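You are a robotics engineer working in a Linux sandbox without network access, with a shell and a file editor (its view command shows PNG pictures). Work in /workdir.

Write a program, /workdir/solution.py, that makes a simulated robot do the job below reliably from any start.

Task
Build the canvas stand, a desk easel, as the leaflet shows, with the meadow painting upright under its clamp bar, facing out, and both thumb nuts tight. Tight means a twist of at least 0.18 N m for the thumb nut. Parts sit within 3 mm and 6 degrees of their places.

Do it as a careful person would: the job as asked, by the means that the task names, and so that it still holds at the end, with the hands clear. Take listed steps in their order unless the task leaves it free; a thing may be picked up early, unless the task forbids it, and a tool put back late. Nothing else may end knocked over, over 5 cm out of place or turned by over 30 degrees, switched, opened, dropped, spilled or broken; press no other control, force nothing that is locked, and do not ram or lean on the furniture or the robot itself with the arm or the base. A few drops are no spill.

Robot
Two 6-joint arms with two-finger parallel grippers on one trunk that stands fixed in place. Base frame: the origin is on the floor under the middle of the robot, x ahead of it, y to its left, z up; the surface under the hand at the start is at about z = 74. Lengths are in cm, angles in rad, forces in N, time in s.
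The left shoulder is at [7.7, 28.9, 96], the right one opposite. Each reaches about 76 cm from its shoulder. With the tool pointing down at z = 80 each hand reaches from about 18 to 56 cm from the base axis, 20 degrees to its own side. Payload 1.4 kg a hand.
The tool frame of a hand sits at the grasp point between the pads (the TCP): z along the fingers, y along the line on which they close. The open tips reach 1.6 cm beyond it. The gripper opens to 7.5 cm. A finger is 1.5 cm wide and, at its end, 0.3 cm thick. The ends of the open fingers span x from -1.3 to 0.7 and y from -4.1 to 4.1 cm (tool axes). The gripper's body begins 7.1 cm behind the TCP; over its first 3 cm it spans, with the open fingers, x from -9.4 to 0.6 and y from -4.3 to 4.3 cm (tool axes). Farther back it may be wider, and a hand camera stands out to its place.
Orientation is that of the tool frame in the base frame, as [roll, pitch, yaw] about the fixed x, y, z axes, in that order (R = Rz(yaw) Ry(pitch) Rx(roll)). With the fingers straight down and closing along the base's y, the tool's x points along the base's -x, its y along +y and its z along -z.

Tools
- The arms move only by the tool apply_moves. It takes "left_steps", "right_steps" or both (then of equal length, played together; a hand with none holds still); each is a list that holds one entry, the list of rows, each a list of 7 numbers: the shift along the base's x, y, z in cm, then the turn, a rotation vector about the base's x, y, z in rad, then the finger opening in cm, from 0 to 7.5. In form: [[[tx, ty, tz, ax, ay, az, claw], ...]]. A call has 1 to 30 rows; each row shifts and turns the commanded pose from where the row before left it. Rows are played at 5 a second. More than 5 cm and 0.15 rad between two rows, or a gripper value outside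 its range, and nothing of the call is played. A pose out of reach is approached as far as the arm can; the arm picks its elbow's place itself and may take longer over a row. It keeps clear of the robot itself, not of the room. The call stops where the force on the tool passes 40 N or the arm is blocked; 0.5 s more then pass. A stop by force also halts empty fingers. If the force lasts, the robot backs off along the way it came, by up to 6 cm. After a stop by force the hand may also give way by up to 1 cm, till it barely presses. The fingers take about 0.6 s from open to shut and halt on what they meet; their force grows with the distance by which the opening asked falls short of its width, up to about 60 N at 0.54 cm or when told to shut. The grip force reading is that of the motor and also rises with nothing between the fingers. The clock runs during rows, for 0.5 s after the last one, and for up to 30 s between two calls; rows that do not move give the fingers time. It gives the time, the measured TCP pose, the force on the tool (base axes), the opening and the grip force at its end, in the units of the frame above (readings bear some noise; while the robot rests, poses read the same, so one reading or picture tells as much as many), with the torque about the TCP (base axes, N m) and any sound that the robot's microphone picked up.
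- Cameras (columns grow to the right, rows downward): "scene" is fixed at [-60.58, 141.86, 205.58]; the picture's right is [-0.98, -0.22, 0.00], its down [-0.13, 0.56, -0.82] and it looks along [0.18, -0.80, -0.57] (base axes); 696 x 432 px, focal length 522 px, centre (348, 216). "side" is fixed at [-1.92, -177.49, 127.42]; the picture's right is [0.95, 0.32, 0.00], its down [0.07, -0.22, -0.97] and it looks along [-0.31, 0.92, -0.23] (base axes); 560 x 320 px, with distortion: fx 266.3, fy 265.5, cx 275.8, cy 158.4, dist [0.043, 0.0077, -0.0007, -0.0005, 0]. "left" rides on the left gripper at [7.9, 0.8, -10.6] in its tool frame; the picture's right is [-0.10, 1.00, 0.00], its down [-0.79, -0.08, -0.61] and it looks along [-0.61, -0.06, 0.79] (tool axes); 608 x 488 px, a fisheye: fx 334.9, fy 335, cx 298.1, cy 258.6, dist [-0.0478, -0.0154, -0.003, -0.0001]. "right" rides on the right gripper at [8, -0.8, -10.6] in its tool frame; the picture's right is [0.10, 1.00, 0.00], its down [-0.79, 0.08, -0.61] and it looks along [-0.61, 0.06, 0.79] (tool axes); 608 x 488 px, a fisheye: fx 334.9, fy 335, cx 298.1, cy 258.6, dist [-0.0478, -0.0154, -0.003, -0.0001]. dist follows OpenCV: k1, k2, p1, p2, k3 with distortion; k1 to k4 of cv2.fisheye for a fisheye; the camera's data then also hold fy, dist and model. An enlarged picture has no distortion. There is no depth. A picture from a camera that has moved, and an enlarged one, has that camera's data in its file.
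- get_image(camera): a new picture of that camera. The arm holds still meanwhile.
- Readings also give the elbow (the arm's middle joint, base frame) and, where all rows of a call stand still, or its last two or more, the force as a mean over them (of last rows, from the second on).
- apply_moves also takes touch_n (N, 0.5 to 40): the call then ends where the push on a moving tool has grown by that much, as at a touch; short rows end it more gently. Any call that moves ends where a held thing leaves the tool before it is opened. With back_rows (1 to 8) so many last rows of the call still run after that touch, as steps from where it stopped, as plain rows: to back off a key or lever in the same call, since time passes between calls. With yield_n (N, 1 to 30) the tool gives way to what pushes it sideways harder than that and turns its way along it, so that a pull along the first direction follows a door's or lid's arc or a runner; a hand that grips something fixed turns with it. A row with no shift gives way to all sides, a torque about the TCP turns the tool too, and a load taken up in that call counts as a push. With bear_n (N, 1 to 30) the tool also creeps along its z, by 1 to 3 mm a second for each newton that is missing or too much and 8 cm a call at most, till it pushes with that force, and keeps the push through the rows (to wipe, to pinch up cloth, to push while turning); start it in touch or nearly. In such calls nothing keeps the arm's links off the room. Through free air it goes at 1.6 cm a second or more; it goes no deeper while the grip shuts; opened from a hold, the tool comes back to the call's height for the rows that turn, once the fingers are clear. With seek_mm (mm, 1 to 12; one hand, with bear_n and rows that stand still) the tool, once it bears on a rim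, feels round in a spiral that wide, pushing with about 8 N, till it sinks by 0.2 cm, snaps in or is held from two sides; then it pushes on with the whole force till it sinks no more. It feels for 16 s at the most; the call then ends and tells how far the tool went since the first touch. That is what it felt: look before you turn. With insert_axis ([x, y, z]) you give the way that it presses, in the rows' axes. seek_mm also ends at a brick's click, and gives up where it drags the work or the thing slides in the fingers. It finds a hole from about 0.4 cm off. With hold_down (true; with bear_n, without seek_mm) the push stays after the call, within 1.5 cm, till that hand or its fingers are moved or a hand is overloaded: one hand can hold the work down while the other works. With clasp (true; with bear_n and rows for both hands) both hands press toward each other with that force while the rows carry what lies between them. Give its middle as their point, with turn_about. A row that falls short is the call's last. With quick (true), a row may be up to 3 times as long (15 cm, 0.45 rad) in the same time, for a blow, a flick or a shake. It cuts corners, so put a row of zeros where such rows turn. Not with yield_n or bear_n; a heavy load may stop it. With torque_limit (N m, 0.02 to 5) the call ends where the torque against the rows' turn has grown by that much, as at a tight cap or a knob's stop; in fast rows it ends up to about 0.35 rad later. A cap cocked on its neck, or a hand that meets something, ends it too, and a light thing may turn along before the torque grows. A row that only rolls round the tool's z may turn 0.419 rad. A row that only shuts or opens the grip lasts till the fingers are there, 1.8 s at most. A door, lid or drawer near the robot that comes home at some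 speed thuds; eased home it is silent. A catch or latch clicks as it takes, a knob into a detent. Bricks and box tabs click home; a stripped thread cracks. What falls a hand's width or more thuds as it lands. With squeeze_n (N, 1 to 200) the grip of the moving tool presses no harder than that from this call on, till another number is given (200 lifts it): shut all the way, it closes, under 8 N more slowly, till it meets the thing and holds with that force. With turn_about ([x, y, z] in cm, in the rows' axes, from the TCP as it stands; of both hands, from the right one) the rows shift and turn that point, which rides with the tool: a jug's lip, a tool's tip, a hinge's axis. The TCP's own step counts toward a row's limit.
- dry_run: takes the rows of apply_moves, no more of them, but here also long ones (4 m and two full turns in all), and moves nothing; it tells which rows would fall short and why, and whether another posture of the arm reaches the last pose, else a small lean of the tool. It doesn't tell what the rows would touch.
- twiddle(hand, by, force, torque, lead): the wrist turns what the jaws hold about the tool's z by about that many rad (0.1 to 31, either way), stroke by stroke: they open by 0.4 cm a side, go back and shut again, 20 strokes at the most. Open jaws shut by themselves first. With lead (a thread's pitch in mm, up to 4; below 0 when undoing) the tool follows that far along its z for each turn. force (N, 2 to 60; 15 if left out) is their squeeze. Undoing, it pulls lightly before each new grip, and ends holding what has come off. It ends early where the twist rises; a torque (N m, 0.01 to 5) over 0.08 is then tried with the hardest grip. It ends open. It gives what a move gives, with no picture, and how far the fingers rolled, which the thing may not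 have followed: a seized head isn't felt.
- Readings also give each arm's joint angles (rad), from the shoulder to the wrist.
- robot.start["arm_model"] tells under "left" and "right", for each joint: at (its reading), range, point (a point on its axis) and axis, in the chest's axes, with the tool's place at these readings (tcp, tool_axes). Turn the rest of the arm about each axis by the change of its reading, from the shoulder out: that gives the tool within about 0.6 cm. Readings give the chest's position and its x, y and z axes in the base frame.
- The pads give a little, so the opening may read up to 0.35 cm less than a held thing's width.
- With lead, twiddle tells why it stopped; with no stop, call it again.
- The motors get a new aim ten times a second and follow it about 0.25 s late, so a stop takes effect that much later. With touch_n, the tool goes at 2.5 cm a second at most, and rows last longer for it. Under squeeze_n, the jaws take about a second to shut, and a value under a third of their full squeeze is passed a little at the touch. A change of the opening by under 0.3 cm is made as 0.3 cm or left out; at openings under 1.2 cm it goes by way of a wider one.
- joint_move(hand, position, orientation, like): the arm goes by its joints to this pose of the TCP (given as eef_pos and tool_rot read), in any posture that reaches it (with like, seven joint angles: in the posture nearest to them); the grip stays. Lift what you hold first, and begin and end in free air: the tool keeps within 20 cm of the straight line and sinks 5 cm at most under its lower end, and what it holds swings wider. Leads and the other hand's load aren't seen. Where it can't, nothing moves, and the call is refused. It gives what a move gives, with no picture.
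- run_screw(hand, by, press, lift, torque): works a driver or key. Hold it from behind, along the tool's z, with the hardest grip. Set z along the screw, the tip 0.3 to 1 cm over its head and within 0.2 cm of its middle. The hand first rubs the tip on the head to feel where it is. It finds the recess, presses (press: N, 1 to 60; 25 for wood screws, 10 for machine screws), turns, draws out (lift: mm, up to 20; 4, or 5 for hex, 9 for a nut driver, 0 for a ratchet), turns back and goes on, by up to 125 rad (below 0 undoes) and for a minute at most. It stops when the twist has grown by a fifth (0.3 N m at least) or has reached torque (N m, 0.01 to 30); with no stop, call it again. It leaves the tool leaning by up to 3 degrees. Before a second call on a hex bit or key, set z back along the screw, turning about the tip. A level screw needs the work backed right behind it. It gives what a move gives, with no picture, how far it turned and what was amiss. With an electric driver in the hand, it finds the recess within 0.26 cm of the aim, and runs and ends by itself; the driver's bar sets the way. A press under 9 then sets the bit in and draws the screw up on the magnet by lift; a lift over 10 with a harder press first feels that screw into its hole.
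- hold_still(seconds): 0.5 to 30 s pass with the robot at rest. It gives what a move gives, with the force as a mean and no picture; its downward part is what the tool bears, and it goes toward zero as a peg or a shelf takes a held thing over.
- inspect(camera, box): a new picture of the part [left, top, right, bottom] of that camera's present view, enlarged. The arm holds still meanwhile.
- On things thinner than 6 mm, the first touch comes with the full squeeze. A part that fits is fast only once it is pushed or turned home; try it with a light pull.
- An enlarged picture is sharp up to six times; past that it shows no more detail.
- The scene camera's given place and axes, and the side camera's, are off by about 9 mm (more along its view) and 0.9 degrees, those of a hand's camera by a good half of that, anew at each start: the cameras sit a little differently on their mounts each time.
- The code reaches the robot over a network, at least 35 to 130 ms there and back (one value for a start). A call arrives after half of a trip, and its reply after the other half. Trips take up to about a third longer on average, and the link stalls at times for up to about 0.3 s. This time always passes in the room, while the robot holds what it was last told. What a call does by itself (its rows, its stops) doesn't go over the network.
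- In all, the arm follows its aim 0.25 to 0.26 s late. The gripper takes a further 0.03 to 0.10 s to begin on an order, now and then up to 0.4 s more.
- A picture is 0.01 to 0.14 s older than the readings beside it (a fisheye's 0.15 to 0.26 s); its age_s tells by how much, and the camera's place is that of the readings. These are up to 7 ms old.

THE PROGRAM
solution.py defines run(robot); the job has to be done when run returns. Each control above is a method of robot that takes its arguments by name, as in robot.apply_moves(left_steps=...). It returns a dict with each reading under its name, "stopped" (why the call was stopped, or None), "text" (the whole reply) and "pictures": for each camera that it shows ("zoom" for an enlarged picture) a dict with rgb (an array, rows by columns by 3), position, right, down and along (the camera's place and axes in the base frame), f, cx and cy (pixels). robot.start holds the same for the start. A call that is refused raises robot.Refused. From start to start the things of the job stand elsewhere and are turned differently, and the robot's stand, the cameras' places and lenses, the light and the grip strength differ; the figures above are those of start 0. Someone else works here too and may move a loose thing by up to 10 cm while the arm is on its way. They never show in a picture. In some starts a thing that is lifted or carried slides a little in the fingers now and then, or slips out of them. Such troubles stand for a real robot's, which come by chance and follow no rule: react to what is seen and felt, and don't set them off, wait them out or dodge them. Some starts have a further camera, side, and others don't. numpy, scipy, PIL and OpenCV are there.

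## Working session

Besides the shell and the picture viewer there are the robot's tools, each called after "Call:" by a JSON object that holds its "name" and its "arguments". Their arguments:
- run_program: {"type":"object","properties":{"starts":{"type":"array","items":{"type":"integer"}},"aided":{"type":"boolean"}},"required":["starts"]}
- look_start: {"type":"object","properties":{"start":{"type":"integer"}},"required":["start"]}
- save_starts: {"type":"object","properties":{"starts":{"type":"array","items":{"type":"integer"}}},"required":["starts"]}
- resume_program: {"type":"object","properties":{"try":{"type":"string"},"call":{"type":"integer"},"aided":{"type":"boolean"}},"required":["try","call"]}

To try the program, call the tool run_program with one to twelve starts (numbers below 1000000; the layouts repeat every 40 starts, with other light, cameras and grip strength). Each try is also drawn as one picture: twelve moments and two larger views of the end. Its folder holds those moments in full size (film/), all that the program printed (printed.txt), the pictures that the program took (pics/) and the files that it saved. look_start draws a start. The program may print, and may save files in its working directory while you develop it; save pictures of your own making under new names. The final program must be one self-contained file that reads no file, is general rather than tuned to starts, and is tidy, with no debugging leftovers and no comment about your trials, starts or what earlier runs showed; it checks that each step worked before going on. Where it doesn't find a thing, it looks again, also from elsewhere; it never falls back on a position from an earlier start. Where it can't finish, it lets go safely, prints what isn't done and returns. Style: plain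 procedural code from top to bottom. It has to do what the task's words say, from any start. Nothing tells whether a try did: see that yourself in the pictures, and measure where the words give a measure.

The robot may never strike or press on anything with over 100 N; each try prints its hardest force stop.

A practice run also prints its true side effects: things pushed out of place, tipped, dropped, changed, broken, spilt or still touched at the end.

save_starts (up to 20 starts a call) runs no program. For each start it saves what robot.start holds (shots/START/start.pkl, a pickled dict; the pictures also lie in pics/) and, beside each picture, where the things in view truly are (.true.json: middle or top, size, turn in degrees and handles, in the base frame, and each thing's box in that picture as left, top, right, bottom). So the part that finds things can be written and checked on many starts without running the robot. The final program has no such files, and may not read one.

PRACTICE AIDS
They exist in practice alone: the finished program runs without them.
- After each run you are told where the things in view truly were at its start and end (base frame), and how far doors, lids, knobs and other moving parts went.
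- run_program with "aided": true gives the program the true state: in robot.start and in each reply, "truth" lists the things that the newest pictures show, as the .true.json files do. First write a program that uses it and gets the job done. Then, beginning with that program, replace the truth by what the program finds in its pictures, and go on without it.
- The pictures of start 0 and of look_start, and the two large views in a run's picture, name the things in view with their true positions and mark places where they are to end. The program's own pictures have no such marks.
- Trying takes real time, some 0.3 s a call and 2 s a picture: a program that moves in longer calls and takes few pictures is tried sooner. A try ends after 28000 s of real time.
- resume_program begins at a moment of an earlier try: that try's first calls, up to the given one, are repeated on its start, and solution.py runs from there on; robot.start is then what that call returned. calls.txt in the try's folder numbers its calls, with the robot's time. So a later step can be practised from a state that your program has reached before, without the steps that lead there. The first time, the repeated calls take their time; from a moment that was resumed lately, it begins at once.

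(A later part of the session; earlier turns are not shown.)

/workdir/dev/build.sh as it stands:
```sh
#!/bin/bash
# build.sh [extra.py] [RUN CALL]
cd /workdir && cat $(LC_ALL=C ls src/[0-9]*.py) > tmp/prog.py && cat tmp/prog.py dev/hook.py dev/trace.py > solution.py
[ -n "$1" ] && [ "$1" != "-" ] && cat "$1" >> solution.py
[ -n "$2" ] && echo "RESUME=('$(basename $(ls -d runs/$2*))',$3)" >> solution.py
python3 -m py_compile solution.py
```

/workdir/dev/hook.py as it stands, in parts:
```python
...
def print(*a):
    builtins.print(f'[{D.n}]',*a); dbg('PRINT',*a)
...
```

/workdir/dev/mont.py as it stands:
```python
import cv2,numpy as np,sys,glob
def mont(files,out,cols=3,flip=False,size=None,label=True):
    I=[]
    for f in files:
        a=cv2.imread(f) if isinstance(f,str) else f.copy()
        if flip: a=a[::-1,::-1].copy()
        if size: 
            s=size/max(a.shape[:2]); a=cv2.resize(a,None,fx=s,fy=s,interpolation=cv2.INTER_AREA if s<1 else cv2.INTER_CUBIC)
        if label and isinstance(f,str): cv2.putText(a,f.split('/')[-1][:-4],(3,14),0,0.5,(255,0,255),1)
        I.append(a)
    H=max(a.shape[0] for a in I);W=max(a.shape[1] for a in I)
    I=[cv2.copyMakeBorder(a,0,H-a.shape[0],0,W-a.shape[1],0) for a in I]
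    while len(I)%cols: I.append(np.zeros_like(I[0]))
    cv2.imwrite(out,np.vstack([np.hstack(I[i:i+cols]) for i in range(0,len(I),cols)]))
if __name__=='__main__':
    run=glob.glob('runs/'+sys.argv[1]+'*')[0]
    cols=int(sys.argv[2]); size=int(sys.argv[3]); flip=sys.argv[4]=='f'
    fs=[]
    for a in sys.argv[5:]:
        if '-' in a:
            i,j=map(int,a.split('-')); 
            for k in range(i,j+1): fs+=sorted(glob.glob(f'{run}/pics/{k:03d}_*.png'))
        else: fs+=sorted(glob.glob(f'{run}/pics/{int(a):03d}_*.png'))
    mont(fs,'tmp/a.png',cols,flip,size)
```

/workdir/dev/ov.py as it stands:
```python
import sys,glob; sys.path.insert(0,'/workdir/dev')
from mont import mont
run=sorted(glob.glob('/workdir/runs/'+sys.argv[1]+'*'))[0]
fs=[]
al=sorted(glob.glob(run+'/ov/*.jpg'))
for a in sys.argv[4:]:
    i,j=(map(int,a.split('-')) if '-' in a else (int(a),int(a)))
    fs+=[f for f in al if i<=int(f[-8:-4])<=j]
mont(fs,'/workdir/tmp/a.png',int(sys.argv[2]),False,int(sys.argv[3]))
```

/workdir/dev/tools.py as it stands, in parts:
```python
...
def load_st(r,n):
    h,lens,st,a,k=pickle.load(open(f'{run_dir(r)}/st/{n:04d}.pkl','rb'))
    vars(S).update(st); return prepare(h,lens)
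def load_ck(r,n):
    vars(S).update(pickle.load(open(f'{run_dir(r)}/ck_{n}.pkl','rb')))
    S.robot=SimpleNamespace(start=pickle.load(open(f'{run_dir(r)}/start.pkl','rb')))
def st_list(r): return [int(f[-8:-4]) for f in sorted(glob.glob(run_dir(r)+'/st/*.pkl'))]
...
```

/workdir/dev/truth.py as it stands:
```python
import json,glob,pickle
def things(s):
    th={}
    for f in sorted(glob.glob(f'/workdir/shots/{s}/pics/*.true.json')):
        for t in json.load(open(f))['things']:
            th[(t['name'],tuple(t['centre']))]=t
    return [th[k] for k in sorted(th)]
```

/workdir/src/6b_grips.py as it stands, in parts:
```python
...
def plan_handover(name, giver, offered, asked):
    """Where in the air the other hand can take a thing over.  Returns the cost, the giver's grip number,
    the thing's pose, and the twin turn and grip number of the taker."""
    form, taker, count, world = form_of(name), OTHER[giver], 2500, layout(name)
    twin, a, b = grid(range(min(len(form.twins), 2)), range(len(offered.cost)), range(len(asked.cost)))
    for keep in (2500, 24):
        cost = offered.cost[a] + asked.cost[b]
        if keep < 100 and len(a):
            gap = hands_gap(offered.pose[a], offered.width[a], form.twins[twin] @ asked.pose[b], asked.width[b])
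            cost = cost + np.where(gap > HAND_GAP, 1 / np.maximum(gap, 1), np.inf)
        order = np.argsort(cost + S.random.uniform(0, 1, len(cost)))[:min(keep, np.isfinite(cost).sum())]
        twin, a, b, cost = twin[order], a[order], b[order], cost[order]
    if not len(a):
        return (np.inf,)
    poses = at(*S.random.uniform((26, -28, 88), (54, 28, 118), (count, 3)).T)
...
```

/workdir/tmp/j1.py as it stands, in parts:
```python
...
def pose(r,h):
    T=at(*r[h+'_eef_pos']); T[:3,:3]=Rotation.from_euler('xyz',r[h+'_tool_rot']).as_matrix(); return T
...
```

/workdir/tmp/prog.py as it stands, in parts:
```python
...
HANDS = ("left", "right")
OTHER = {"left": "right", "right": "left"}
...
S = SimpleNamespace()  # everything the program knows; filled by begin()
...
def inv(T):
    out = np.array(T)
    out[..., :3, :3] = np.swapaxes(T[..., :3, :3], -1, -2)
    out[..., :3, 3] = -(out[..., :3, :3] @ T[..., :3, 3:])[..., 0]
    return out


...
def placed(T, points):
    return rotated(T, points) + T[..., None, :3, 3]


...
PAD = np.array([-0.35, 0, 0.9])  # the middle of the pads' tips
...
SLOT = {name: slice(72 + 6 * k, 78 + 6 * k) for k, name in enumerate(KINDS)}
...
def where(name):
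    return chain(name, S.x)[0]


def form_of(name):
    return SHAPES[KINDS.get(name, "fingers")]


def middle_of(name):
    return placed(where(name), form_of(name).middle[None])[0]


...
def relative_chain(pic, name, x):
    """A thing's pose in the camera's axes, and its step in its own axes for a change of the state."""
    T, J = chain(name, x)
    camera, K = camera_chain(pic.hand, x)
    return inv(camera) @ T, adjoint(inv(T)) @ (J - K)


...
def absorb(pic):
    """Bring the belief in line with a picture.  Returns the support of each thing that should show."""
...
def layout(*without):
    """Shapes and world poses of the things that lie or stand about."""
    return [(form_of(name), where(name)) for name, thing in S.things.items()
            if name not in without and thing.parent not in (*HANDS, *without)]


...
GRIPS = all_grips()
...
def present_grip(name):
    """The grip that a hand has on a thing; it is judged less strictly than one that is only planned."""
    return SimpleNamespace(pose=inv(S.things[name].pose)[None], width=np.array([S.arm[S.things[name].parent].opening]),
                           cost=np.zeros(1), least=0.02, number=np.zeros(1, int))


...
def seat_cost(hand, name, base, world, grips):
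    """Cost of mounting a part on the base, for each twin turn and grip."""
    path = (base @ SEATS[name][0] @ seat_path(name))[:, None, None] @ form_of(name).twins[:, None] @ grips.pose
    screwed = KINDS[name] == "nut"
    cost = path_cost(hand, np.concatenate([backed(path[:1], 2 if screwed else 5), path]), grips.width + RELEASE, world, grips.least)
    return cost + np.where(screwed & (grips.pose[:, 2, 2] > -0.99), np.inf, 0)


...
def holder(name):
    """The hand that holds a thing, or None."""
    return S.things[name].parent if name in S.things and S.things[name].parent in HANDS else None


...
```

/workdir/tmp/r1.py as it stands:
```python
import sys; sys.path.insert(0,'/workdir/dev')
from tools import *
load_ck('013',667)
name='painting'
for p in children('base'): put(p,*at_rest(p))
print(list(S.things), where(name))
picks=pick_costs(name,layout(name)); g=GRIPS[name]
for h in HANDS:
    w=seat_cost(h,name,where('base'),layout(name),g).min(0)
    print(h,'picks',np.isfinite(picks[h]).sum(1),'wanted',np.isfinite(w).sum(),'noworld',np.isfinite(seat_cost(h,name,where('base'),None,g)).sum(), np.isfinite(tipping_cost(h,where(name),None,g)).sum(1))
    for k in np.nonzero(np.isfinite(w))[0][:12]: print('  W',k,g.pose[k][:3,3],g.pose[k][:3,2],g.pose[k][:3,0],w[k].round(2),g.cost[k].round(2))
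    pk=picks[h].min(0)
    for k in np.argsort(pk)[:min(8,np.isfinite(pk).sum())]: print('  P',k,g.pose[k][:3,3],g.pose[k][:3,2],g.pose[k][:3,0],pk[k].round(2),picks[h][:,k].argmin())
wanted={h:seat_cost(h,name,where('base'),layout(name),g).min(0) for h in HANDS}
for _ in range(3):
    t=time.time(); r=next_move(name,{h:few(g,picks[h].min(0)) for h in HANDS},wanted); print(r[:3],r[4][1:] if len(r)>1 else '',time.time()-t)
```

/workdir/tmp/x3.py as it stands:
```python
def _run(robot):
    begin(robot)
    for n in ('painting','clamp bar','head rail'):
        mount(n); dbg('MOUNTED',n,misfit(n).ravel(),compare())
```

```bash
cd /workdir; cat src/8b_*.py src/9_*.py dev/hook.py dev/trace.py; cat dev/simall.sh
```

```text
# ------------------------------------------------------------------------------------ putting it together

UPRIGHTS = ("upright 1", "upright 2")
BARS = ("ledge", "back rail", "clamp bar", "head rail")
ROCKING = shifted(spread((0.006, 0.009, 0.02), (0.04, 0.02, 0.02)), inv(PIVOT))
SEARCH = [(0, 0), (0, 0), (0, 0.12), (0, -0.12), (0.12, 0), (-0.12, 0), (0, 0), (0.15, 0.15), (-0.15, -0.15),
          (0.15, -0.15), (-0.15, 0.15), (0, 0.25), (0, -0.25)]


def at_rest(name):
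    """The parent, pose and covariance of a part that has been left on the stand."""
    if name in UPRIGHTS:
        return "base", where("base") @ LEANING @ inv(RISE) @ SEATS[name][0], ROCKING
    return "base", where("base") @ SEATS[name][0], spread(0.01, (0.15, 0.12, 0.05))


def seat_now(name, lift=0.0):
    """Where a part has to be at some height over its seat, going by the stand as it really is."""
    base, seat = where("base"), SEATS[name][0] @ at(z=lift)
    height = (inv(RISE) @ seat)[2, 3] + SOCKET_DEPTH
    if name in BARS:
        left, right = (where(upright) @ at(z=height) for upright in UPRIGHTS)
        T = aimed((left + right)[:3, 3] / 2, (base @ seat)[:3, 2], (right - left)[:3, 3])
        return T @ at(z=(inv(T) @ base @ seat)[2, 3])
    if KINDS[name] == "nut":
        return where(name.replace("nut", "upright")) @ at(z=height)
    return base @ seat


def joints_of(name):
    """The points of a part, in its own axes, that have to meet the stand."""
    return np.array([[-6.0, 0, 0], [6, 0, 0]]) if name in BARS + ("painting",) else np.zeros((1, 3))


def height_of(name):
    return (inv(seat_now(name)) @ where(name))[2, 3]


def misfit(name):
    """How far each joint of a part is off its way to the seat (x, y) and above the seat (z)."""
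    height = height_of(name)
    return placed(inv(seat_now(name, height)) @ where(name), joints_of(name)) - joints_of(name) + height * Z


def post_watcher(name, lifts):
    """Put the free hand's camera where it sees the joints from another side than the working hand's."""
    hand = holder(name)
    watcher, poses = OTHER[hand], np.array([seat_now(name, lift) for lift in lifts])
    points = placed(poses[0], (joints_of(name)[:, None] + [[0, 0, -0.8], [0, 0, -0.1], [0, 0, 0.5]]).reshape(-1, 3))
    busy = reach(hand, tool_for(name, poses))[0]
    set_claw(watcher, 7.5)
    postures, eyes, scores = viewpoints(watcher, points, (17, 34), (-0.1, 0.8), np.vstack([busy, true_joints(hand)]))
    sights = eyes - points.mean(0)
    own = (tool_for(name, poses[0]) @ S.arm[hand].mount)[:3, 3] - points.mean(0)
    across = length(np.cross(unit(sights), unit(own))) * length(np.cross(unit(sights), poses[0][:3, 2]))
    return go_to_best(watcher, postures, scores * (0.4 + across) / np.sqrt(length(sights)))


def watch(name, watched, closely=False, touched=False):
    """Look at a held part and the stand, with the watcher too if it is posted."""
    hand = holder(name)
    loosen(name, slack(name) / (16 if touched else 200))
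    if touched:
        S.P[SLOT["base"], SLOT["base"]] += table_spread(where("base"), 0.01, 0.1)
        for part in children("base"):
            put(part, *at_rest(part))
    if watched:
        look(OTHER[hand])
    look(hand)
    for point in placed(where(name), joints_of(name)) if watched and closely else ():
        look(OTHER[hand], point, 4.5)


def tool_over_seat(name, lift, aside=(0, 0)):
    """The tool pose that holds a part at a height over its seat."""
    T = seat_now(name, lift) @ at(*aside)
    if len(form_of(name).twins) > 2:
        T = aimed(T[:3, 3], T[:3, 2], where(name)[:3, 0])
    return tool_for(name, T)


def line_up(name, gate, aside, within):
    """Creep down to just over a gate, correcting on the way; the joints stick and slip, so it takes some goes."""
    hand = holder(name)
    for lift in gate + np.array([0.7, 0.55, 0.45, 0.35, 0.3, 0.25]):
        off = misfit(name) - (*aside, 0)
        dbg('   line_up',off.ravel())
        if length(off[:, :2]).max() < within and off[:, 2].max() < gate + 0.8:
            return
        straight(hand, between(where(hand), tool_over_seat(name, lift, aside), 0.8), 0.3)


def press(name, distance, **options):
    """Let a held part sink toward its seat under a light push, for about as long as the distance takes."""
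    hand = holder(name)
    joints = reach(hand, np.array([where(hand), tool_over_seat(name, height_of(name) - max(distance, 4))]))[0]
    start, end = arm_frames(S.arm[hand].root, joints - joints[0] + S.arm[hand].joints)[-1]
    h0=height_of(name)
    play(hand, np.zeros((int(np.clip(distance / 0.32 + 2, 3, 30)), 6)), insert_axis=unit((end - start)[:3, 3]).tolist(),
         **{"bear_n": 3, **options})
    dbg('   press',distance,options,'from',h0,misfit(name).ravel(),S.reply[hand + "_ft_force"],[l for l in S.reply['text'].split('\n') if not l.startswith(('left_','right_','chest','clock','left joints','right joints'))])


def thread(name, gate, watched):
    """Get a held part past a height at which the fit narrows."""
    tight = KINDS[name] in ("nut", "head rail")
    for attempt, aside in enumerate(SEARCH):
        glide(holder(name), tool_over_seat(name, gate + 0.9, aside), 0.3, tries=1)
        watch(name, watched, tight or attempt > 0, attempt > 0)
        line_up(name, gate, aside, 0.08 if tight else 0.16)
        press(name, 2)
        watch(name, watched, tight, True)
        dbg('   after press',misfit(name).ravel())
        if misfit(name)[:, 2].max() < gate - 0.4:
            return
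    raise Trouble(f"the {name} does not go onto its place")


def present(name):
    """Fetch a part and hold it above its seat."""
    def use(hand, grips):
        return seat_cost(hand, name, where("base"), layout(name), grips)

    fetch(name, use)
    hand = holder(name)
    retwin(name, inv(form_of(name).twins[use(hand, present_grip(name)).argmin()]))
    for part in children("base"):
        put(part, *at_rest(part))
    travel(hand, reach(hand, tool_for(name, where("base") @ SEATS[name][0] @ seat_path(name)[-1]))[0])
    look(hand)


def mount(name):
    """Put a part on its seat."""
    present(name)
    hand, gates = holder(name), SEATS[name][1]
    watched = post_watcher(name, [gates[0] + 0.4, gates[0] + 3, gates[0] / 2, 0])
    checkpoint('posted')
    if watched:
        look(OTHER[hand])
    thread(name, gates[0], watched)
    for _ in range(8):
        height = height_of(name)
        press(name, min(height + 0.6, 6))
        if height_of(name) > height - 0.5:
            break
    watch(name, watched, True, True)
    dbg('   seated',misfit(name).ravel())
    let_go(name, *at_rest(name))
def begin(robot):
    start = robot.start
    S.robot, S.random, S.things, S.arm, S.last_seen = robot, np.random.default_rng(0), {}, {}, {}
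    S.x, S.P = np.zeros(STATE), np.diag(np.r_[ARM_SPREAD, ARM_SPREAD, np.zeros(STATE - 72)] ** 2)
    S.floor = np.stack(grid(np.arange(MAP_CELLS[0]) + 10.0, np.arange(MAP_CELLS[1]) - 75.0, [TABLE_Z]), -1)
    S.handled, S.site, S.setbacks = set(), None, 0
    S.grey_votes = np.zeros(len(S.floor))
    for hand in HANDS:
        lens, joints = start["pictures"][hand], read_joints(start, hand)
        root = at(*start["chest position"]) @ at(6, 30 * SIDE[hand])
        mount = inv(arm_frames(root, joints)[-1]) @ aimed(lens["position"], lens["along"], lens["right"])
        S.arm[hand] = SimpleNamespace(root=root, mount=mount, joints=joints, grey=None, claw=7.5)
    note(start)


def run(robot):
    begin(robot)
    survey()
    place_base()


# =============================== DEV HOOK (never in the final program)
import pickle, time, os, copy, traceback, builtins
np.set_printoptions(precision=2, suppress=True, linewidth=200)
D = SimpleNamespace(n=0, log=[], truth=None, t0=time.time(), clock=0, pics=0)
TN={'easel base':'base','easel upright':'upright','easel ledge':'ledge','back rail':'back rail','clamp bar':'clamp bar','head rail':'head rail','thumb nut':'nut','small brush cup':'cup','poppy meadow painting':'painting','canvas rest':'rest','leaflet':'leaflet'}
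_f=open('dbg.txt','w')
def dbg(*a):
    builtins.print(f'[{D.n:4d} {D.clock:6.1f}]',*a,file=_f,flush=True)
def print(*a):
    builtins.print(f'[{D.n}]',*a); dbg('PRINT',*a)
class Proxy:
    def __init__(s,r): s.r=r; s.start=r.start; s.Refused=r.Refused
    def __getattr__(s,name):
        f=getattr(s.r,name)
        def call(**kw):
            rep=f(**kw); D.n+=1
            D.clock=rep.get('clock',D.clock)
            if rep.get('truth') is not None: D.truth=rep['truth']
            D.log.append((D.n,name,kw,{k:v for k,v in rep.items() if k!='pictures'}))
            if rep.get('stopped'): dbg('STOPPED',name,rep['stopped'])
            return rep
        return call
def snapshot():
    return copy.deepcopy({k:v for k,v in vars(S).items() if k not in('robot',)})
def overlay(pic,scale=1.5):
    im=cv2.resize(pic.lens['rgb'][:,:,::-1],None,fx=scale,fy=scale,interpolation=cv2.INTER_CUBIC)
    sol=scenery(S.x) if S.things else None
    for n in list(S.things):
        e=find_edges(pic,n,S.x,2,sol)
        if e is None: continue
        u=project(pic.lens,placed(relative_chain(pic,n,S.x)[0],e.points))
        good=(np.abs(e.offset)<1.3)*e.weight*np.clip(e.agree/0.15,0,1)/np.where(e.rim,1,.4)
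        for p,g,r in zip((u+.5)*scale-.5,good,e.rim):
            cv2.circle(im,(int(p[0]*16),int(p[1]*16)),int(13*scale**.5),((255,0,255) if r else (255,255,0)) if g>.5 else (0,0,255),-1,cv2.LINE_AA,4)
    return im[::-1,::-1].copy()
def box_centre(n):
    p=placed(where(n),form_of(n).skin); return (p.min(0)+p.max(0))/2
def compare(names=None):
    if not D.truth: return ''
    th=D.truth['things'] if isinstance(D.truth,dict) else D.truth
    out=[]
    for n in (names or S.things):
        c=[t for t in th if TN.get(t['name'])==KINDS[n] and 'centre' in t]
        if c and n in S.things:
            d=min((middle_of(n)-np.array(t['centre']) for t in c),key=length)
            out.append(f'{n}:({d[0]:.1f},{d[1]:.1f},{d[2]:.1f})')
    return ' '.join(out)
_absorb=absorb
def absorb(pic,*a,**k):
    t=time.time()
    os.makedirs('st',exist_ok=True)
    pickle.dump((pic.hand,pic.lens,{k_:v for k_,v in snapshot().items() if k_ not in('floor','grey_votes','reply')},a,k),open(f'st/{D.n:04d}.pkl','wb'))
    before={n:relative_chain(pic,n,S.x)[0] for n in S.things}
    sh=_absorb(pic,*a,**k)
    mv={n:length((relative_chain(pic,n,S.x)[0]@at(*form_of(n).middle)-before[n]@at(*form_of(n).middle))[:3,3]) for n in sh if n in S.things}
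    dbg('absorb',pic.hand,'zoom' if pic.lens.get('model')!='fisheye' else '',' '.join(f'{n}={v:.2f}'+(f'/{mv[n]:.2f}' if n in mv else '') for n,v in sh.items()),f'{time.time()-t:.1f}s')
    os.makedirs('ov',exist_ok=True); cv2.imwrite(f'ov/{D.n:04d}.jpg',overlay(pic),[1,85])
    return sh
_discover=discover
def discover(pic,name,*a,**k):
    r=_discover(pic,name,*a,**k); dbg('  discover',name,np.array(r),compare([name]) if name in S.things else '')
    if name in S.things: cv2.imwrite(f'ov/{D.n:04d}.jpg',overlay(pic),[1,85])
    return r
def checkpoint(tag):
    dbg('CHECKPOINT',tag,compare()); pickle.dump(snapshot(),open(f'ck_{D.n}.pkl','wb'))
def traced(name,ck=False):
    f=globals().get(name)
    if f is None: return
    def g(*a,**k):
        t=time.time(); args=' '.join(str(v) for v in a if isinstance(v,(str,int,float)))
        if ck: checkpoint(name+' '+args)
        dbg('>',name,args)
        try: r=f(*a,**k)
        except Trouble as e:
            dbg('<',name,args,'TROUBLE',e); raise
        dbg('<',name,args,r if isinstance(r,(str,float,bool,int)) else '',f'{time.time()-t:.1f}s'); return r
    globals()[name]=g
_begin=begin
def begin(robot):
    if RESUME:
        vars(S).update(pickle.load(open(f'/workdir/runs/{RESUME[0]}/ck_{RESUME[1]}.pkl','rb'))); D.n=RESUME[1]
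        robot.start=pickle.load(open(f'/workdir/runs/{RESUME[0]}/start.pkl','rb')); S.robot=robot
    else: _begin(robot)
    pickle.dump(robot.start,open('start.pkl','wb'))
_run=run
def run(robot):
    try: _run(Proxy(robot))
    except Exception:
        dbg(traceback.format_exc()); raise
    finally:
        checkpoint('end'); pickle.dump(D.log,open('log.pkl','wb')); builtins.print('calls',D.n,'clock',D.clock,'real',round(time.time()-D.t0))
RESUME=None
for _n in ('survey','place_base','clear_site','present','take','hand_over','put_down','mount','drag'): traced(_n,True)
for _n in ('choose_site','fetch','find','view','post_watcher','next_move','let_go'): traced(_n)
_glide=glide
def glide(hand,goal,*a,**k):
    n=D.n; r=_glide(hand,goal,*a,**k); e=step_of(inv(goal)@where(hand))
    dbg(f'  glide {hand} calls {D.n-n} err',(where(hand)-goal)[:3,3],np.degrees(e[:3]),'F',S.reply[hand+'_ft_force']); return r
_set_claw=set_claw
def set_claw(hand,o,*a):
    _set_claw(hand,o,*a); dbg(f'  claw {hand} {o:.2f} ->',S.arm[hand].opening,S.reply[hand+'_grasp_force'])
export OMP_NUM_THREADS=1 OPENBLAS_NUM_THREADS=1; cd /workdir
L=${@:-$(seq 0 39)}
echo $L | tr ' ' '\n' | xargs -P 2 -n 2 python3 dev/simplan.py > tmp/s0.txt 2>&1; sort -n tmp/s0.txt | sed 's/upright/up/g; s/backrail/back/g; s/headrail/head/g; s/clampbar/clamp/g; s/painting/pt/g'
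```

```bash
cd /workdir; python3 - <<'E'
import re
p='src/6b_grips.py'; s=open(p).read()
s=s.replace('''    form, taker, count, world = form_of(name), OTHER[giver], 2500, layout(name)
    twin, a, b =''','''    form, taker, count, world = form_of(name), OTHER[giver], 2500, layout(name)
    if not len(offered.cost) or not len(asked.cost):
        return (np.inf,)
    twin, a, b =''')
open(p,'w').write(s)
E
dev/build.sh tmp/x3.py 013 667; python3 tmp/r1.py | tail -40; cat dev/simplan.py; cat dev/tools.py
```

```text
['leaflet', 'base', 'ledge', 'clamp bar', 'upright 1', 'upright 2', 'back rail', 'head rail', 'nut 1', 'nut 2', 'painting', 'rest', 'cup'] [[ -0.183   0.983   0.     56.917]
 [ -0.983  -0.183   0.    -32.459]
 [  0.     -0.      1.     74.747]
 [  0.      0.      0.      1.   ]]
left picks [0 0 0 0 0 0 0 0] wanted 14 noworld 114 [0 0 0 0 0 0 0 0]
  W 62 [-3.35  0.   11.8 ] [ 0.  0. -1.] [-1.  0. -0.] 0.45 0.26
  W 68 [-2.116  0.    11.289] [-0.707  0.    -0.707] [ 0.707  0.    -0.707] 0.96 0.24
  W 83 [-3.35  0.   12.6 ] [ 0.  0. -1.] [-1.  0. -0.] 0.43 0.34
  W 88 [-2.247  0.    12.304] [-0.5    0.    -0.866] [ 0.866  0.    -0.5  ] 0.52 0.31
  W 89 [-2.116  0.    12.089] [-0.707  0.    -0.707] [ 0.707  0.    -0.707] 0.94 0.28
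  W 95 [-0.571  0.    11.679] [ 0.259  0.    -0.966] [-0.966  0.    -0.259] 0.47 0.23
  W 100 [ 0.571  0.    11.679] [-0.259  0.    -0.966] [ 0.966  0.    -0.259] 0.44 0.23
  W 107 [-0.753  0.    12.304] [ 0.5    0.    -0.866] [-0.866  0.    -0.5  ] 0.71 0.29
  W 109 [-0.571  0.    12.479] [ 0.259  0.    -0.966] [-0.966  0.    -0.259] 0.44 0.31
  W 114 [ 0.571  0.    12.479] [-0.259  0.    -0.966] [ 0.966  0.    -0.259] 0.4 0.31
  W 116 [ 0.753  0.    12.304] [-0.5    0.    -0.866] [ 0.866  0.    -0.5  ] 0.56 0.29
  W 126 [ 3.35  0.   11.8 ] [ 0.  0. -1.] [1. 0. 0.] 0.45 0.26
right picks [17 83 96 96 96 96 92 92] wanted 5 noworld 26 [17 83 96 96 96 96 92 92]
  W 6 [-7.9   0.   10.55] [1. 0. 0.] [ 0.  0. -1.] 0.64 0.36
  W 8 [-7.96   0.    10.795] [ 0.966  0.    -0.259] [-0.259  0.    -0.966] 0.56 0.35
  W 30 [-7.9   0.   11.35] [1. 0. 0.] [ 0.  0. -1.] 0.6 0.37
  W 32 [-7.96   0.    11.595] [ 0.966  0.    -0.259] [-0.259  0.    -0.966] 0.53 0.37
  W 303 [-7.9    0.    11.065] [1. 0. 0.] [ 0.  0. -1.] 0.61 0.37
  P 22 [-6.853  0.    11.854] [-0.5    0.    -0.866] [-0.866  0.     0.5  ] 0.43 0
  P 254 [-7.605  0.     9.46 ] [-0.259  0.    -0.966] [-0.966  0.     0.259] 0.45 0
  P 46 [-6.853  0.    12.654] [-0.5    0.    -0.866] [-0.866  0.     0.5  ] 0.5 0
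  P 23 [-6.247  0.    11.504] [-0.5    0.    -0.866] [ 0.866  0.    -0.5  ] 0.59 1
  P 64 [-3.105  0.    11.86 ] [-0.259  0.    -0.966] [-0.966  0.     0.259] 0.6 1
  P 66 [-2.853  0.    11.854] [-0.5    0.    -0.866] [-0.866  0.     0.5  ] 0.61 1
  P 47 [-6.247  0.    12.304] [-0.5    0.    -0.866] [ 0.866  0.    -0.5  ] 0.62 1
  P 85 [-3.105  0.    12.66 ] [-0.259  0.    -0.966] [-0.966  0.     0.259] 0.62 1
(np.float64(3.8968491852787945), 'right', np.int64(254)) [np.int64(0), np.int64(291)] 0.5010840892791748
(np.float64(3.880539675980423), 'right', np.int64(22)) [np.int64(0), np.int64(265)] 0.44594526290893555
(np.float64(3.8950158979673506), 'right', np.int64(254)) [np.int64(0), np.int64(267)] 0.43595004081726074
# plan-only simulation with true poses
import sys; sys.path.insert(0,'/workdir/dev')
from tools import *
LOG=[]
def setup(s):
    begin(load_start(s)); tp=truth_poses(s)
    for n,T in tp.items(): put(n,'table',T,np.zeros((6,6)))
    pts=np.vstack([placed(T,form_of(n).skin) for n,T in tp.items()])
    lo=np.minimum(pts.min(0)-1.5,38); hi=pts.max(0)+1.5
    S.grey_votes=((S.floor[:,0]>lo[0])&(S.floor[:,0]<max(hi[0],lo[0]+55))&(S.floor[:,1]>min(lo[1],-50))&(S.floor[:,1]<max(hi[1],50)))*1.0
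    return lo[0]
def grab(hand,name,k):
    g=GRIPS[KINDS[name]]; put(name,hand,where(hand)@inv(g.pose[k]),np.zeros((6,6))); S.arm[hand].opening=g.width[k]
def take(hand,name,way,k):
    grab(hand,name,k); LOG.append(f'{hand[0].upper()}:{name}'+(f'~{way}' if name=='painting' and way else ''))
def put_down(name,spot):
    put(name,'table',spot,np.zeros((6,6))); LOG[-1]+='>'
def hand_over(name,T,twin,k):
    grab(OTHER[holder(name)],name,k); LOG[-1]+='^'
def find(name):
    if name not in S.things: raise Trouble('unknown')
G.take,G.put_down,G.find,G.hand_over=take,put_down,find,hand_over
def sim(s):
    LOG.clear(); t=time.time(); edge=setup(s); bad=[]
    try: G.place_base()
    except Trouble as e:
        bad.append(f'base: {e}')
        if S.site is None: print(s,bad); return
        put('base','table',S.site,np.zeros((6,6)))
    for n in SEATS:
        try: G.fetch(n,lambda h,g: seat_cost(h,n,where('base'),layout(n),g))
        except Trouble as e: bad.append(f'{e} {middle_of(n)[:2]}')
        put(n,'base',where('base')@SEATS[n][0],np.zeros((6,6)))
    print(s,f'edge {edge:.0f} site',S.site[:2,3],round(np.degrees(np.arctan2(S.site[1,0],S.site[0,0]))),' '.join(l.replace(' ','') for l in LOG if l[-1] in '>^' or '~' in l),f'{time.time()-t:.0f}s',bad,flush=True)
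if __name__=='__main__':
    for s in sys.argv[1:]: sim(int(s))
import sys,pickle,time,os
sys.path.insert(0,'/workdir/tmp'); sys.path.insert(0,'/workdir/dev')
import prog as G
from prog import *
from truth import things
from mont import mont
np.set_printoptions(precision=3,suppress=True,linewidth=200)
TN={'easel base':'base','easel upright':'upright','easel ledge':'ledge','back rail':'back rail','clamp bar':'clamp bar','head rail':'head rail','thumb nut':'nut','small brush cup':'cup','poppy meadow painting':'painting','canvas rest':'rest','leaflet':'leaflet'}
def true_pose(t):
    k=TN[t['name']]; f=SHAPES[k]; c=t['centre']; R=turn(2,np.radians(t['yaw']))
    if k=='leaflet': return at(c[0],c[1],74)@R
    if k=='painting': return at(c[0],c[1],74.8)@R
    if k=='upright': return at(c[0],c[1],74.6)@R@turn(0,-PI/2)@at(z=-11.55)
    return at(c[0],c[1],0)@R@f.lies[0]
def truth_poses(s):
    out={}
    for t in things(s):
        k=TN[t['name']]; n=k if k in KINDS else (k+' 1' if k+' 1' not in out else k+' 2')
        out[n]=true_pose(t)
    return out
def load_start(s):
    return SimpleNamespace(start=pickle.load(open(f'/workdir/shots/{s}/start.pkl','rb')))
def overlay(pic,names=None,scale=1,x=None,flip=True):
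    x=S.x if x is None else x
    im=cv2.resize(pic.lens['rgb'][:,:,::-1],None,fx=scale,fy=scale,interpolation=cv2.INTER_CUBIC)
    sol=scenery(x) if S.things else None
    for n in (names or list(S.things)):
        e=find_edges(pic,n,x,2,sol)
        if e is None: continue
        u=project(pic.lens,placed(relative_chain(pic,n,x)[0],e.points))
        good=(np.abs(e.offset)<1.3)*e.weight*np.clip(e.agree/0.15,0,1)/np.where(e.rim,1,.4)
        for p,g,r in zip((u+.5)*scale-.5,good,e.rim):
            cv2.circle(im,(int(p[0]*16),int(p[1]*16)),int(13*scale**.5),((255,0,255) if r else (255,255,0)) if g>.5 else (0,0,255),-1,cv2.LINE_AA,4)
    return im[::-1,::-1].copy() if flip else im
import glob
def run_dir(r): return sorted(glob.glob('/workdir/runs/'+r+'*'))[0]
def load_st(r,n):
    h,lens,st,a,k=pickle.load(open(f'{run_dir(r)}/st/{n:04d}.pkl','rb'))
    vars(S).update(st); return prepare(h,lens)
def load_ck(r,n):
    vars(S).update(pickle.load(open(f'{run_dir(r)}/ck_{n}.pkl','rb')))
    S.robot=SimpleNamespace(start=pickle.load(open(f'{run_dir(r)}/start.pkl','rb')))
def st_list(r): return [int(f[-8:-4]) for f in sorted(glob.glob(run_dir(r)+'/st/*.pkl'))]
def fmt(sh): return ' '.join(f'{n}={v:.2f}' for n,v in sh.items())
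```

Call:
{"name": "resume_program", "arguments": {"try": "013_start0", "call": 667, "aided": true}}

```text
start 0: the program crashed; ended at 901 s after 37 calls; force stops 0; side effects: ez painting is still touched; picture: runs/015_start0/film.png
truly, at the start (base frame, cm): easel base middle [54.0, -8.5, 77.2], turned -92.0 degrees; easel upright middle [38.0, 9.1, 74.6], turned -107.0 degrees; easel upright middle [36.2, 18.5, 74.6], turned -86.0 degrees; easel ledge middle [37.1, 25.5, 75.0], turned -5.0 degrees; back rail middle [31.3, -21.7, 74.9], turned -67.0 degrees; clamp bar middle [28.9, -45.2, 75.0], turned -11.0 degrees; head rail middle [42.2, -34.9, 74.6], turned -15.0 degrees; poppy meadow painting middle [56.7, -31.8, 81.3], turned -100.0 degrees; small brush cup middle [44.5, 45.2, 76.1], turned 178.0 degrees; thumb nut middle [32.8, -1.1, 74.7], turned -120.0 degrees; thumb nut middle [21.7, -22.9, 74.7], turned -69.0 degrees; canvas rest middle [56.7, -31.8, 75.4], turned -100.0 degrees; leaflet middle [65.3, 27.4, 87.3], turned -79.0 degrees
truly, at the end (base frame, cm): easel base middle [40.5, 28.2, 77.2], turned 90.0 degrees; easel upright middle [36.1, 22.3, 88.0], turned -90.0 degrees; easel upright middle [36.1, 34.3, 88.0], turned 90.0 degrees; easel ledge middle [38.8, 28.3, 81.5], turned 90.0 degrees; back rail middle [35.8, 28.4, 89.3], turned -90.0 degrees; clamp bar middle [28.9, -45.2, 75.0], turned -11.0 degrees; head rail middle [42.2, -34.9, 74.6], turned -15.0 degrees; poppy meadow painting middle [43.3, -11.0, 117.3], turned 50.0 degrees; small brush cup middle [44.5, 45.2, 76.1], turned 178.0 degrees
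calls 704 clock 901.1 real 79
Traceback (most recent call last):
  File "solution.py", line 1989, in run
    try: _run(Proxy(robot))
         ~~~~^^^^^^^^^^^^^^
  File "solution.py", line 2007, in _run
    mount(n); dbg('MOUNTED',n,misfit(n).ravel(),compare())
    ~~~~~^^^
  File "solution.py", line 1975, in g
    try: r=f(*a,**k)
           ~^^^^^^^^
  File "solution.py", line 1867, in mount
    present(name)
    ~~~~~~~^^^^^^
  File "solution.py", line 1975, in g
    try: r=f(*a,**k)
           ~^^^^^^^^
  File "solution.py", line 1856, in present
    fetch(name, use)
    ~~~~~^^^^^^^^^^^
  File "solution.py", line 1975, in g
    try: r=f(*a,**k)
           ~^^^^^^^^
  File "solution.py", line 1633, in fetch
    plan[2](name, *plan[3])
    ~~~~~~~^^^^^^^^^^^^^^^^
  File "solution.py", line 1975, in g
    try: r=f(*a,**k)
           ~^^^^^^^^
  File "solution.py", line 1509, in hand_over
    close_on(OTHER[giver], name, twin, k)
    ~~~~~~~~^^^^^^^^^^^^^^^^^^^^^^^^^^^^^
  File "solution.py", line 1474, in close_on
    raise Trouble(f"the {name} is not where it was")
<run_path>.Trouble: the painting is not where it was
```

```bash
cd /workdir/runs/015_start0; cut -c1-200 dbg.txt | grep -v -e CHECKP | head -70; cd /workdir; python3 dev/ov.py 015 3 600 660-710
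```

```text
[ 667    0.0] > mount painting
[ 667    0.0] > present painting
[ 667    0.0] > fetch painting
[ 667    0.0] > find painting
[ 667    0.0] < find painting  0.0s
[ 667    0.0] > next_move painting
[ 667    0.0] < next_move painting  0.8s
[ 667    0.0] > take right painting
[ 668  832.1]   claw right 3.40 -> 3.41 0.0
[ 671  840.1] absorb right  clamp bar=0.96/0.07 head rail=0.90/0.11 nut 1=0.83/0.26 nut 2=0.77/0.13 painting=0.71/0.13 rest=0.71/0.16 0.4s
[ 674  844.0]   glide right calls 3 err [ 0.07 -0.05 -0.07] [-0.22 -0.06  0.1 ] F [3.3, -0.9, -0.7]
[ 675  844.0] absorb right  clamp bar=0.96/0.07 head rail=0.92/0.06 nut 1=0.88/0.07 painting=0.69/0.07 rest=0.64/0.07 0.2s
[ 677  846.4]   glide right calls 2 err [-0.   -0.04  0.11] [-0.24 -0.29  0.07] F [0.0, -1.8, 5.6]
[ 678  848.0]   claw right 0.00 -> 1.61 25.0
[ 679  851.1]   glide right calls 1 err [-0.09  0.03 -0.37] [ 0.19 -0.04  0.11] F [-4.6, 1.1, -1.6]
[ 680  851.1] absorb right  clamp bar=0.96/0.09 head rail=0.91/0.08 nut 1=0.87/0.06 nut 2=0.79/0.07 painting=0.75/0.20 0.4s
[ 680  851.1] < take right painting  18.2s
[ 680  851.1] > next_move painting
[ 680  851.1] < next_move painting  0.4s
[ 680  851.1] > hand_over painting
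[ 683  861.5] absorb right  leaflet=0.96/0.32 base=0.86/0.30 ledge=0.62/0.28 upright 1=0.88/0.26 upright 2=0.63/0.29 back rail=0.54/0.30 nut 1=0.38/0.17 cup=0.42/0.34 painting=0.91/0.58 1.0s
[ 684  863.7]   claw left 3.40 -> 3.45 0.0
[ 686  867.0] absorb left  clamp bar=0.89/0.29 head rail=0.84/0.28 nut 1=0.73/0.19 nut 2=0.52/0.23 painting=0.90/0.34 rest=0.84/0.29 0.5s
[ 689  872.1]   glide left calls 3 err [ 0.05 -0.01 -0.12] [-0.28  0.11  0.09] F [-1.3, -0.5, -0.4]
[ 690  872.1] absorb left  clamp bar=0.90/0.11 head rail=0.83/0.09 nut 2=0.55/0.06 painting=0.87/0.10 rest=0.88/0.12 0.3s
[ 693  875.5]   glide left calls 3 err [ 0.06 -0.02 -0.1 ] [-0.05 -0.11  0.03] F [-0.1, -0.6, -0.9]
[ 694  877.0]   claw left 0.00 -> 1.56 29.7
[ 695  878.0]   claw right 3.36 -> 3.37 0.1
[ 696  880.4]   glide right calls 1 err [-0.05  0.14 -0.01] [-0.03 -0.34 -0.36] F [-0.1, 1.1, -1.3]
[ 697  880.4] absorb left  clamp bar=0.91/0.18 head rail=0.87/0.17 nut 2=0.61/0.13 rest=0.84/0.18 painting=0.28/0.00 0.5s
[ 697  880.4] < hand_over painting  36.5s
[ 697  880.4] > next_move painting
[ 697  880.4] < next_move painting  0.2s
[ 697  880.4] > hand_over painting
[ 700  893.0] absorb left  clamp bar=0.93/0.25 head rail=0.96/0.27 rest=0.78/0.30 painting=0.65/0.67 0.3s
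[ 701  894.4]   claw right 3.40 -> 3.37 0.0
[ 703  899.5] absorb right  leaflet=0.94/0.35 base=0.87/0.37 ledge=0.82/0.35 painting=0.96/1.05 rest=0.66/0.22 0.5s
[ 704  901.1]   glide right calls 1 err [ 0.   -0.03 -0.02] [ 0.23  0.11 -0.03] F [1.7, -1.2, 1.5]
[ 704  901.1] < hand_over painting TROUBLE the painting is not where it was
[ 704  901.1] < fetch painting TROUBLE the painting is not where it was
[ 704  901.1] < present painting TROUBLE the painting is not where it was
[ 704  901.1] < mount painting TROUBLE the painting is not where it was
[ 704  901.1] Traceback (most recent call last):
  File "solution.py", line 1989, in run
    try: _run(Proxy(robot))
         ~~~~^^^^^^^^^^^^^^
  File "solution.py", line 2007, in _run
    mount(n); dbg('MOUNTED',n,misfit(n).ravel(),compare())
    ~~~~~^^^
  File "solution.py", line 1975, in g
    try: r=f(*a,**k)
           ~^^^^^^^^
  File "solution.py", line 1867, in mount
    present(name)
    ~~~~~~~^^^^^^
  File "solution.py", line 1975, in g
    try: r=f(*a,**k)
           ~^^^^^^^^
  File "solution.py", line 1856, in present
    fetch(name, use)
    ~~~~~^^^^^^^^^^^
  File "solution.py", line 1975, in g
    try: r=f(*a,**k)
           ~^^^^^^^^
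  File "solution.py", line 1633, in fetch
    plan[2](name, *plan[3])
    ~~~~~~~^^^^^^^^^^^^^^^^
  File "solution.py", line 1975, in g
    try: r=f(*a,**k)
           ~^^^^^^^^
```

View /workdir/tmp/a.png

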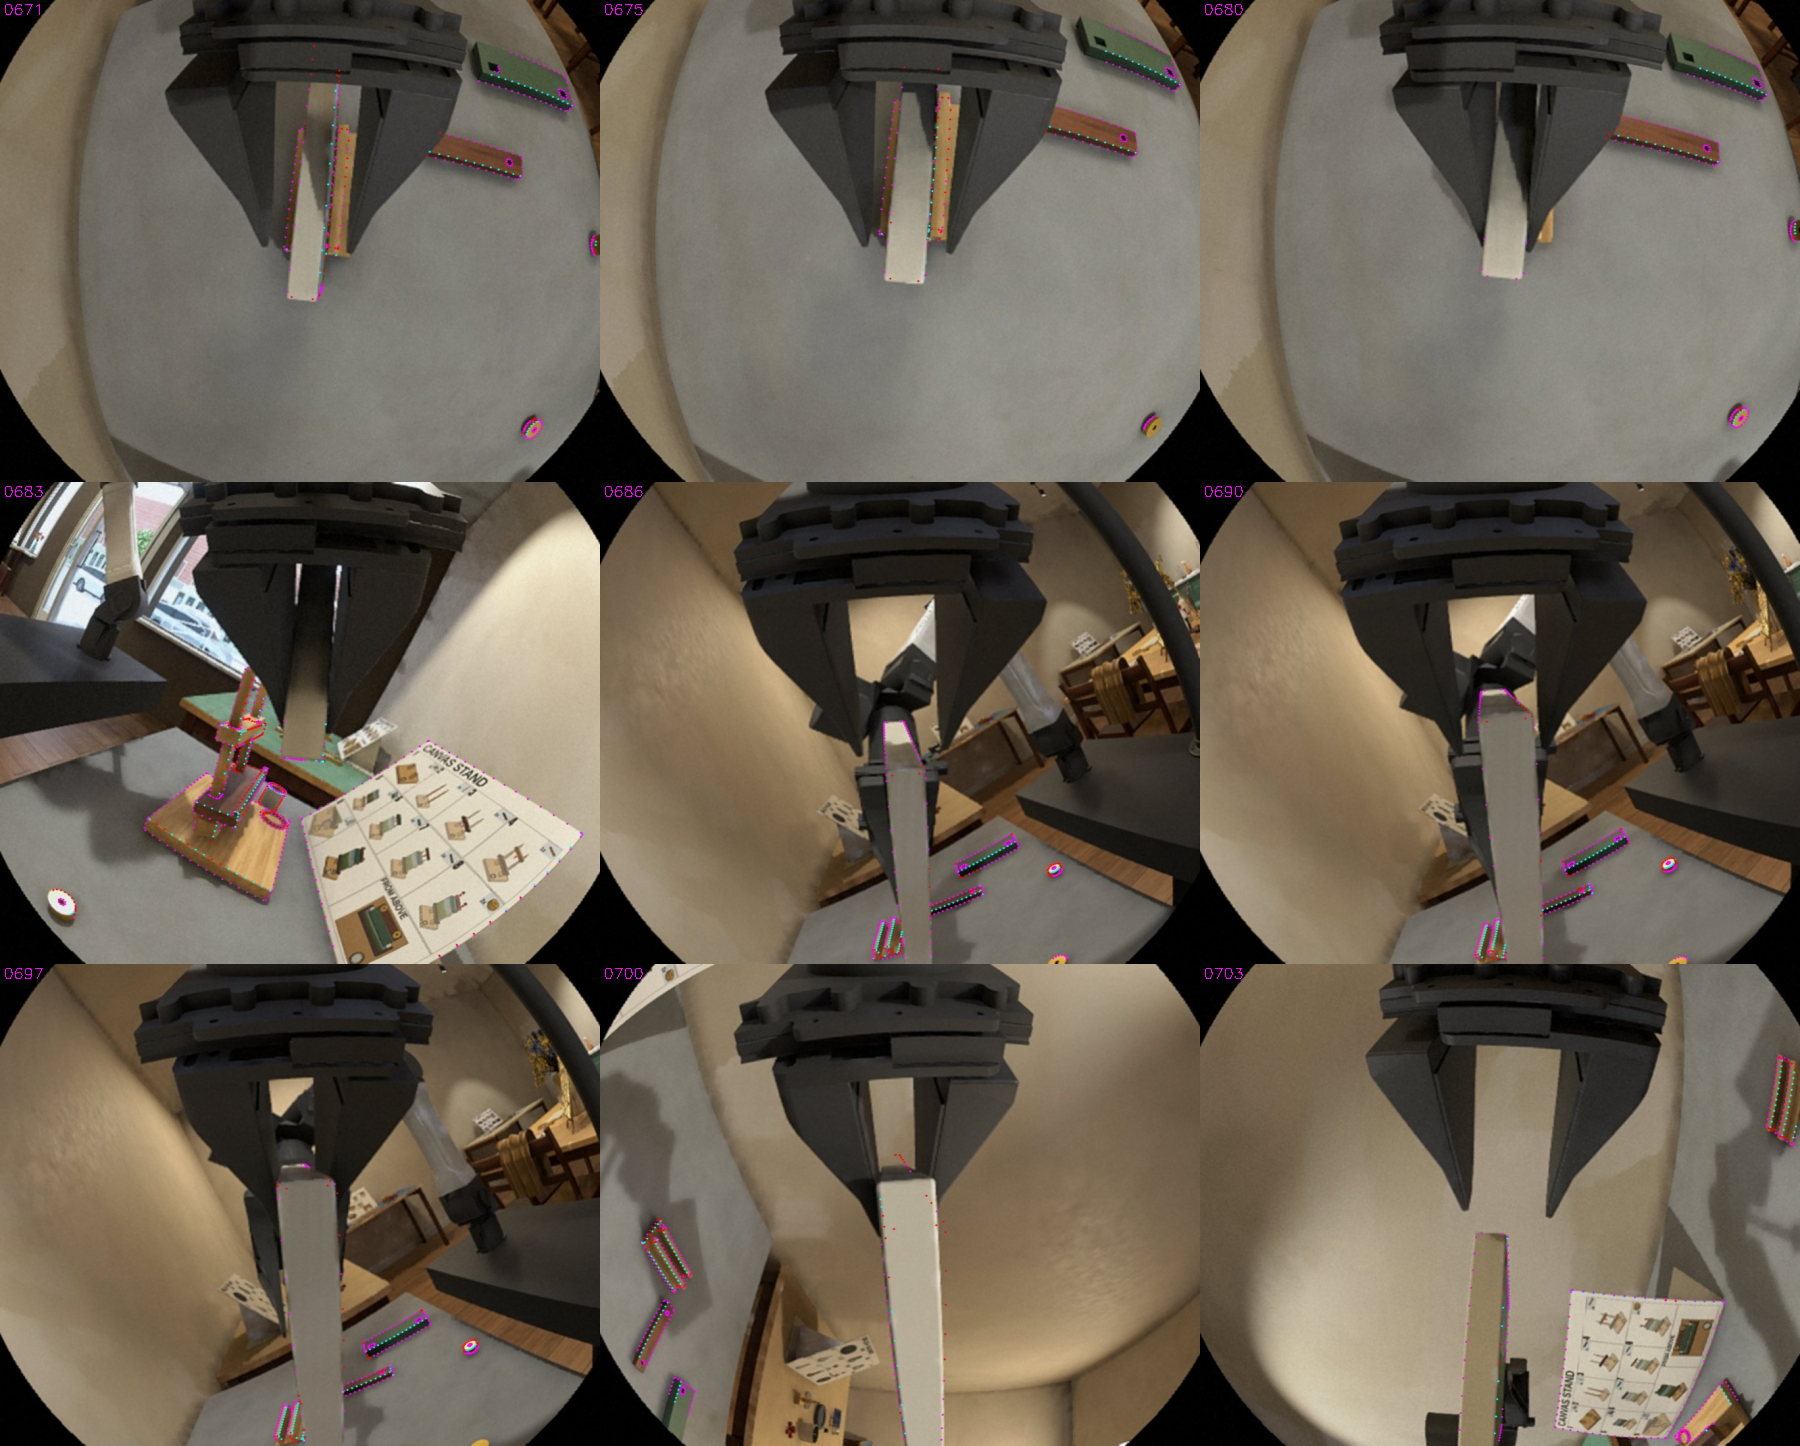

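```bash
cd /workdir; cat > tmp/r2.py <<'E'
import sys; sys.path.insert(0,'/workdir/dev')
from tools import *
for n in st_list('015'):
    pic=load_st('015',n)
    def show(tag):
        h=holder('painting')
        if h:
            g=inv(S.things['painting'].pose); J=relative_chain(pic,'painting',S.x)[1]
            print(n,tag,h,'pad',placed(g,PAD[None])[0],'z',g[:3,2],'ang',np.degrees(np.arctan2(g[0,2],-g[2,2])).round(1),'mid',middle_of('painting'),'sd',np.sqrt(np.diag(S.P[SLOT['painting'],SLOT['painting']])))
    show('before'); absorb(pic); show('after')
load_ck('015',697); name='painting'; g=GRIPS[name]
for h in HANDS:
    w=seat_cost(h,name,where('base'),layout(name),g).min(0)
    print(h,np.nonzero(np.isfinite(w))[0])
print(seat_cost('left',name,where('base'),layout(name),present_grip(name)),seat_cost('left',name,where('base'),None,present_grip(name)))
for k in (291,265,267): print(k,placed(g.pose[k],PAD[None])[0],g.pose[k][:3,2],g.cost[k])
E
python3 tmp/r2.py
```

```text
680 before right pad [-6.965  0.    11.096] z [-0.496 -0.    -0.869] ang -29.7 mid [ 56.906 -32.445  85.381] sd [0.025 0.079 0.025 0.919 0.352 0.606]
680 after right pad [-6.801  0.007 11.162] z [-0.529 -0.003 -0.849] ang -31.9 mid [ 56.929 -32.452  85.661] sd [0.024 0.069 0.02  0.883 0.318 0.541]
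683 before right pad [-6.801  0.007 11.162] z [-0.529 -0.003 -0.849] ang -31.9 mid [ 39.972   5.406 103.708] sd [0.024 0.102 0.021 1.242 0.325 0.784]
683 after right pad [-6.693  0.021 11.166] z [-0.476 -0.001 -0.879] ang -28.4 mid [ 40.333   5.633 103.223] sd [0.006 0.005 0.012 0.071 0.133 0.261]
686 before right pad [-6.693  0.021 11.166] z [-0.476 -0.001 -0.879] ang -28.4 mid [ 40.329   5.659 103.277] sd [0.006 0.005 0.012 0.071 0.133 0.261]
686 after right pad [-6.695  0.021 10.981] z [-0.478 -0.003 -0.878] ang -28.6 mid [ 40.24    5.499 103.373] sd [0.005 0.005 0.004 0.07  0.077 0.153]
690 before right pad [-6.695  0.021 10.981] z [-0.478 -0.003 -0.878] ang -28.6 mid [ 40.24    5.499 103.373] sd [0.005 0.005 0.004 0.07  0.077 0.153]
690 after right pad [-6.691  0.019 11.001] z [-0.48  -0.003 -0.877] ang -28.7 mid [ 40.228   5.529 103.423] sd [0.005 0.005 0.004 0.07  0.075 0.112]
697 before left pad [ 7.357 -0.     5.502] z [-0.705  0.     0.709] ang -135.2 mid [ 40.231   5.556 103.474] sd [0.025 0.079 0.025 0.499 0.239 0.639]
697 after left pad [ 7.357 -0.     5.502] z [-0.705  0.     0.709] ang -135.2 mid [ 40.28    5.616 103.514] sd [0.025 0.079 0.025 0.499 0.239 0.639]
700 before left pad [ 7.357 -0.     5.502] z [-0.705  0.     0.709] ang -135.2 mid [ 43.817 -11.448 117.329] sd [0.026 0.109 0.026 0.694 0.244 0.881]
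700 after left pad [7.552 0.094 5.62 ] z [-0.808  0.028  0.589] ang -126.1 mid [ 44.599 -12.033 117.025] sd [0.006 0.024 0.004 0.167 0.049 0.183]
703 before left pad [7.59  0.1   5.828] z [-0.79   0.028  0.612] ang -127.8 mid [ 44.163 -11.905 117.095] sd [0.006 0.018 0.004 0.127 0.05  0.158]
703 after left pad [6.869 0.057 5.733] z [-0.726 -0.001  0.687] ang -133.4 mid [ 44.066 -10.99  117.384] sd [0.006 0.02  0.004 0.237 0.062 0.16 ]
left [ 62  68  83  89  95 100 102 107 109 114 116 121 126 143 148 150]
right [  8  10  30  32  34 303]
[[inf]] [[inf]]
291 [7.5 0.  8.5] [-0.966  0.    -0.259] 0.37788955307636424
265 [7.5 0.  5.5] [-0.966  0.    -0.259] 0.36916262264074734
267 [7.5 0.  5.5] [-1.  0. -0.] 0.37833528359497015
```

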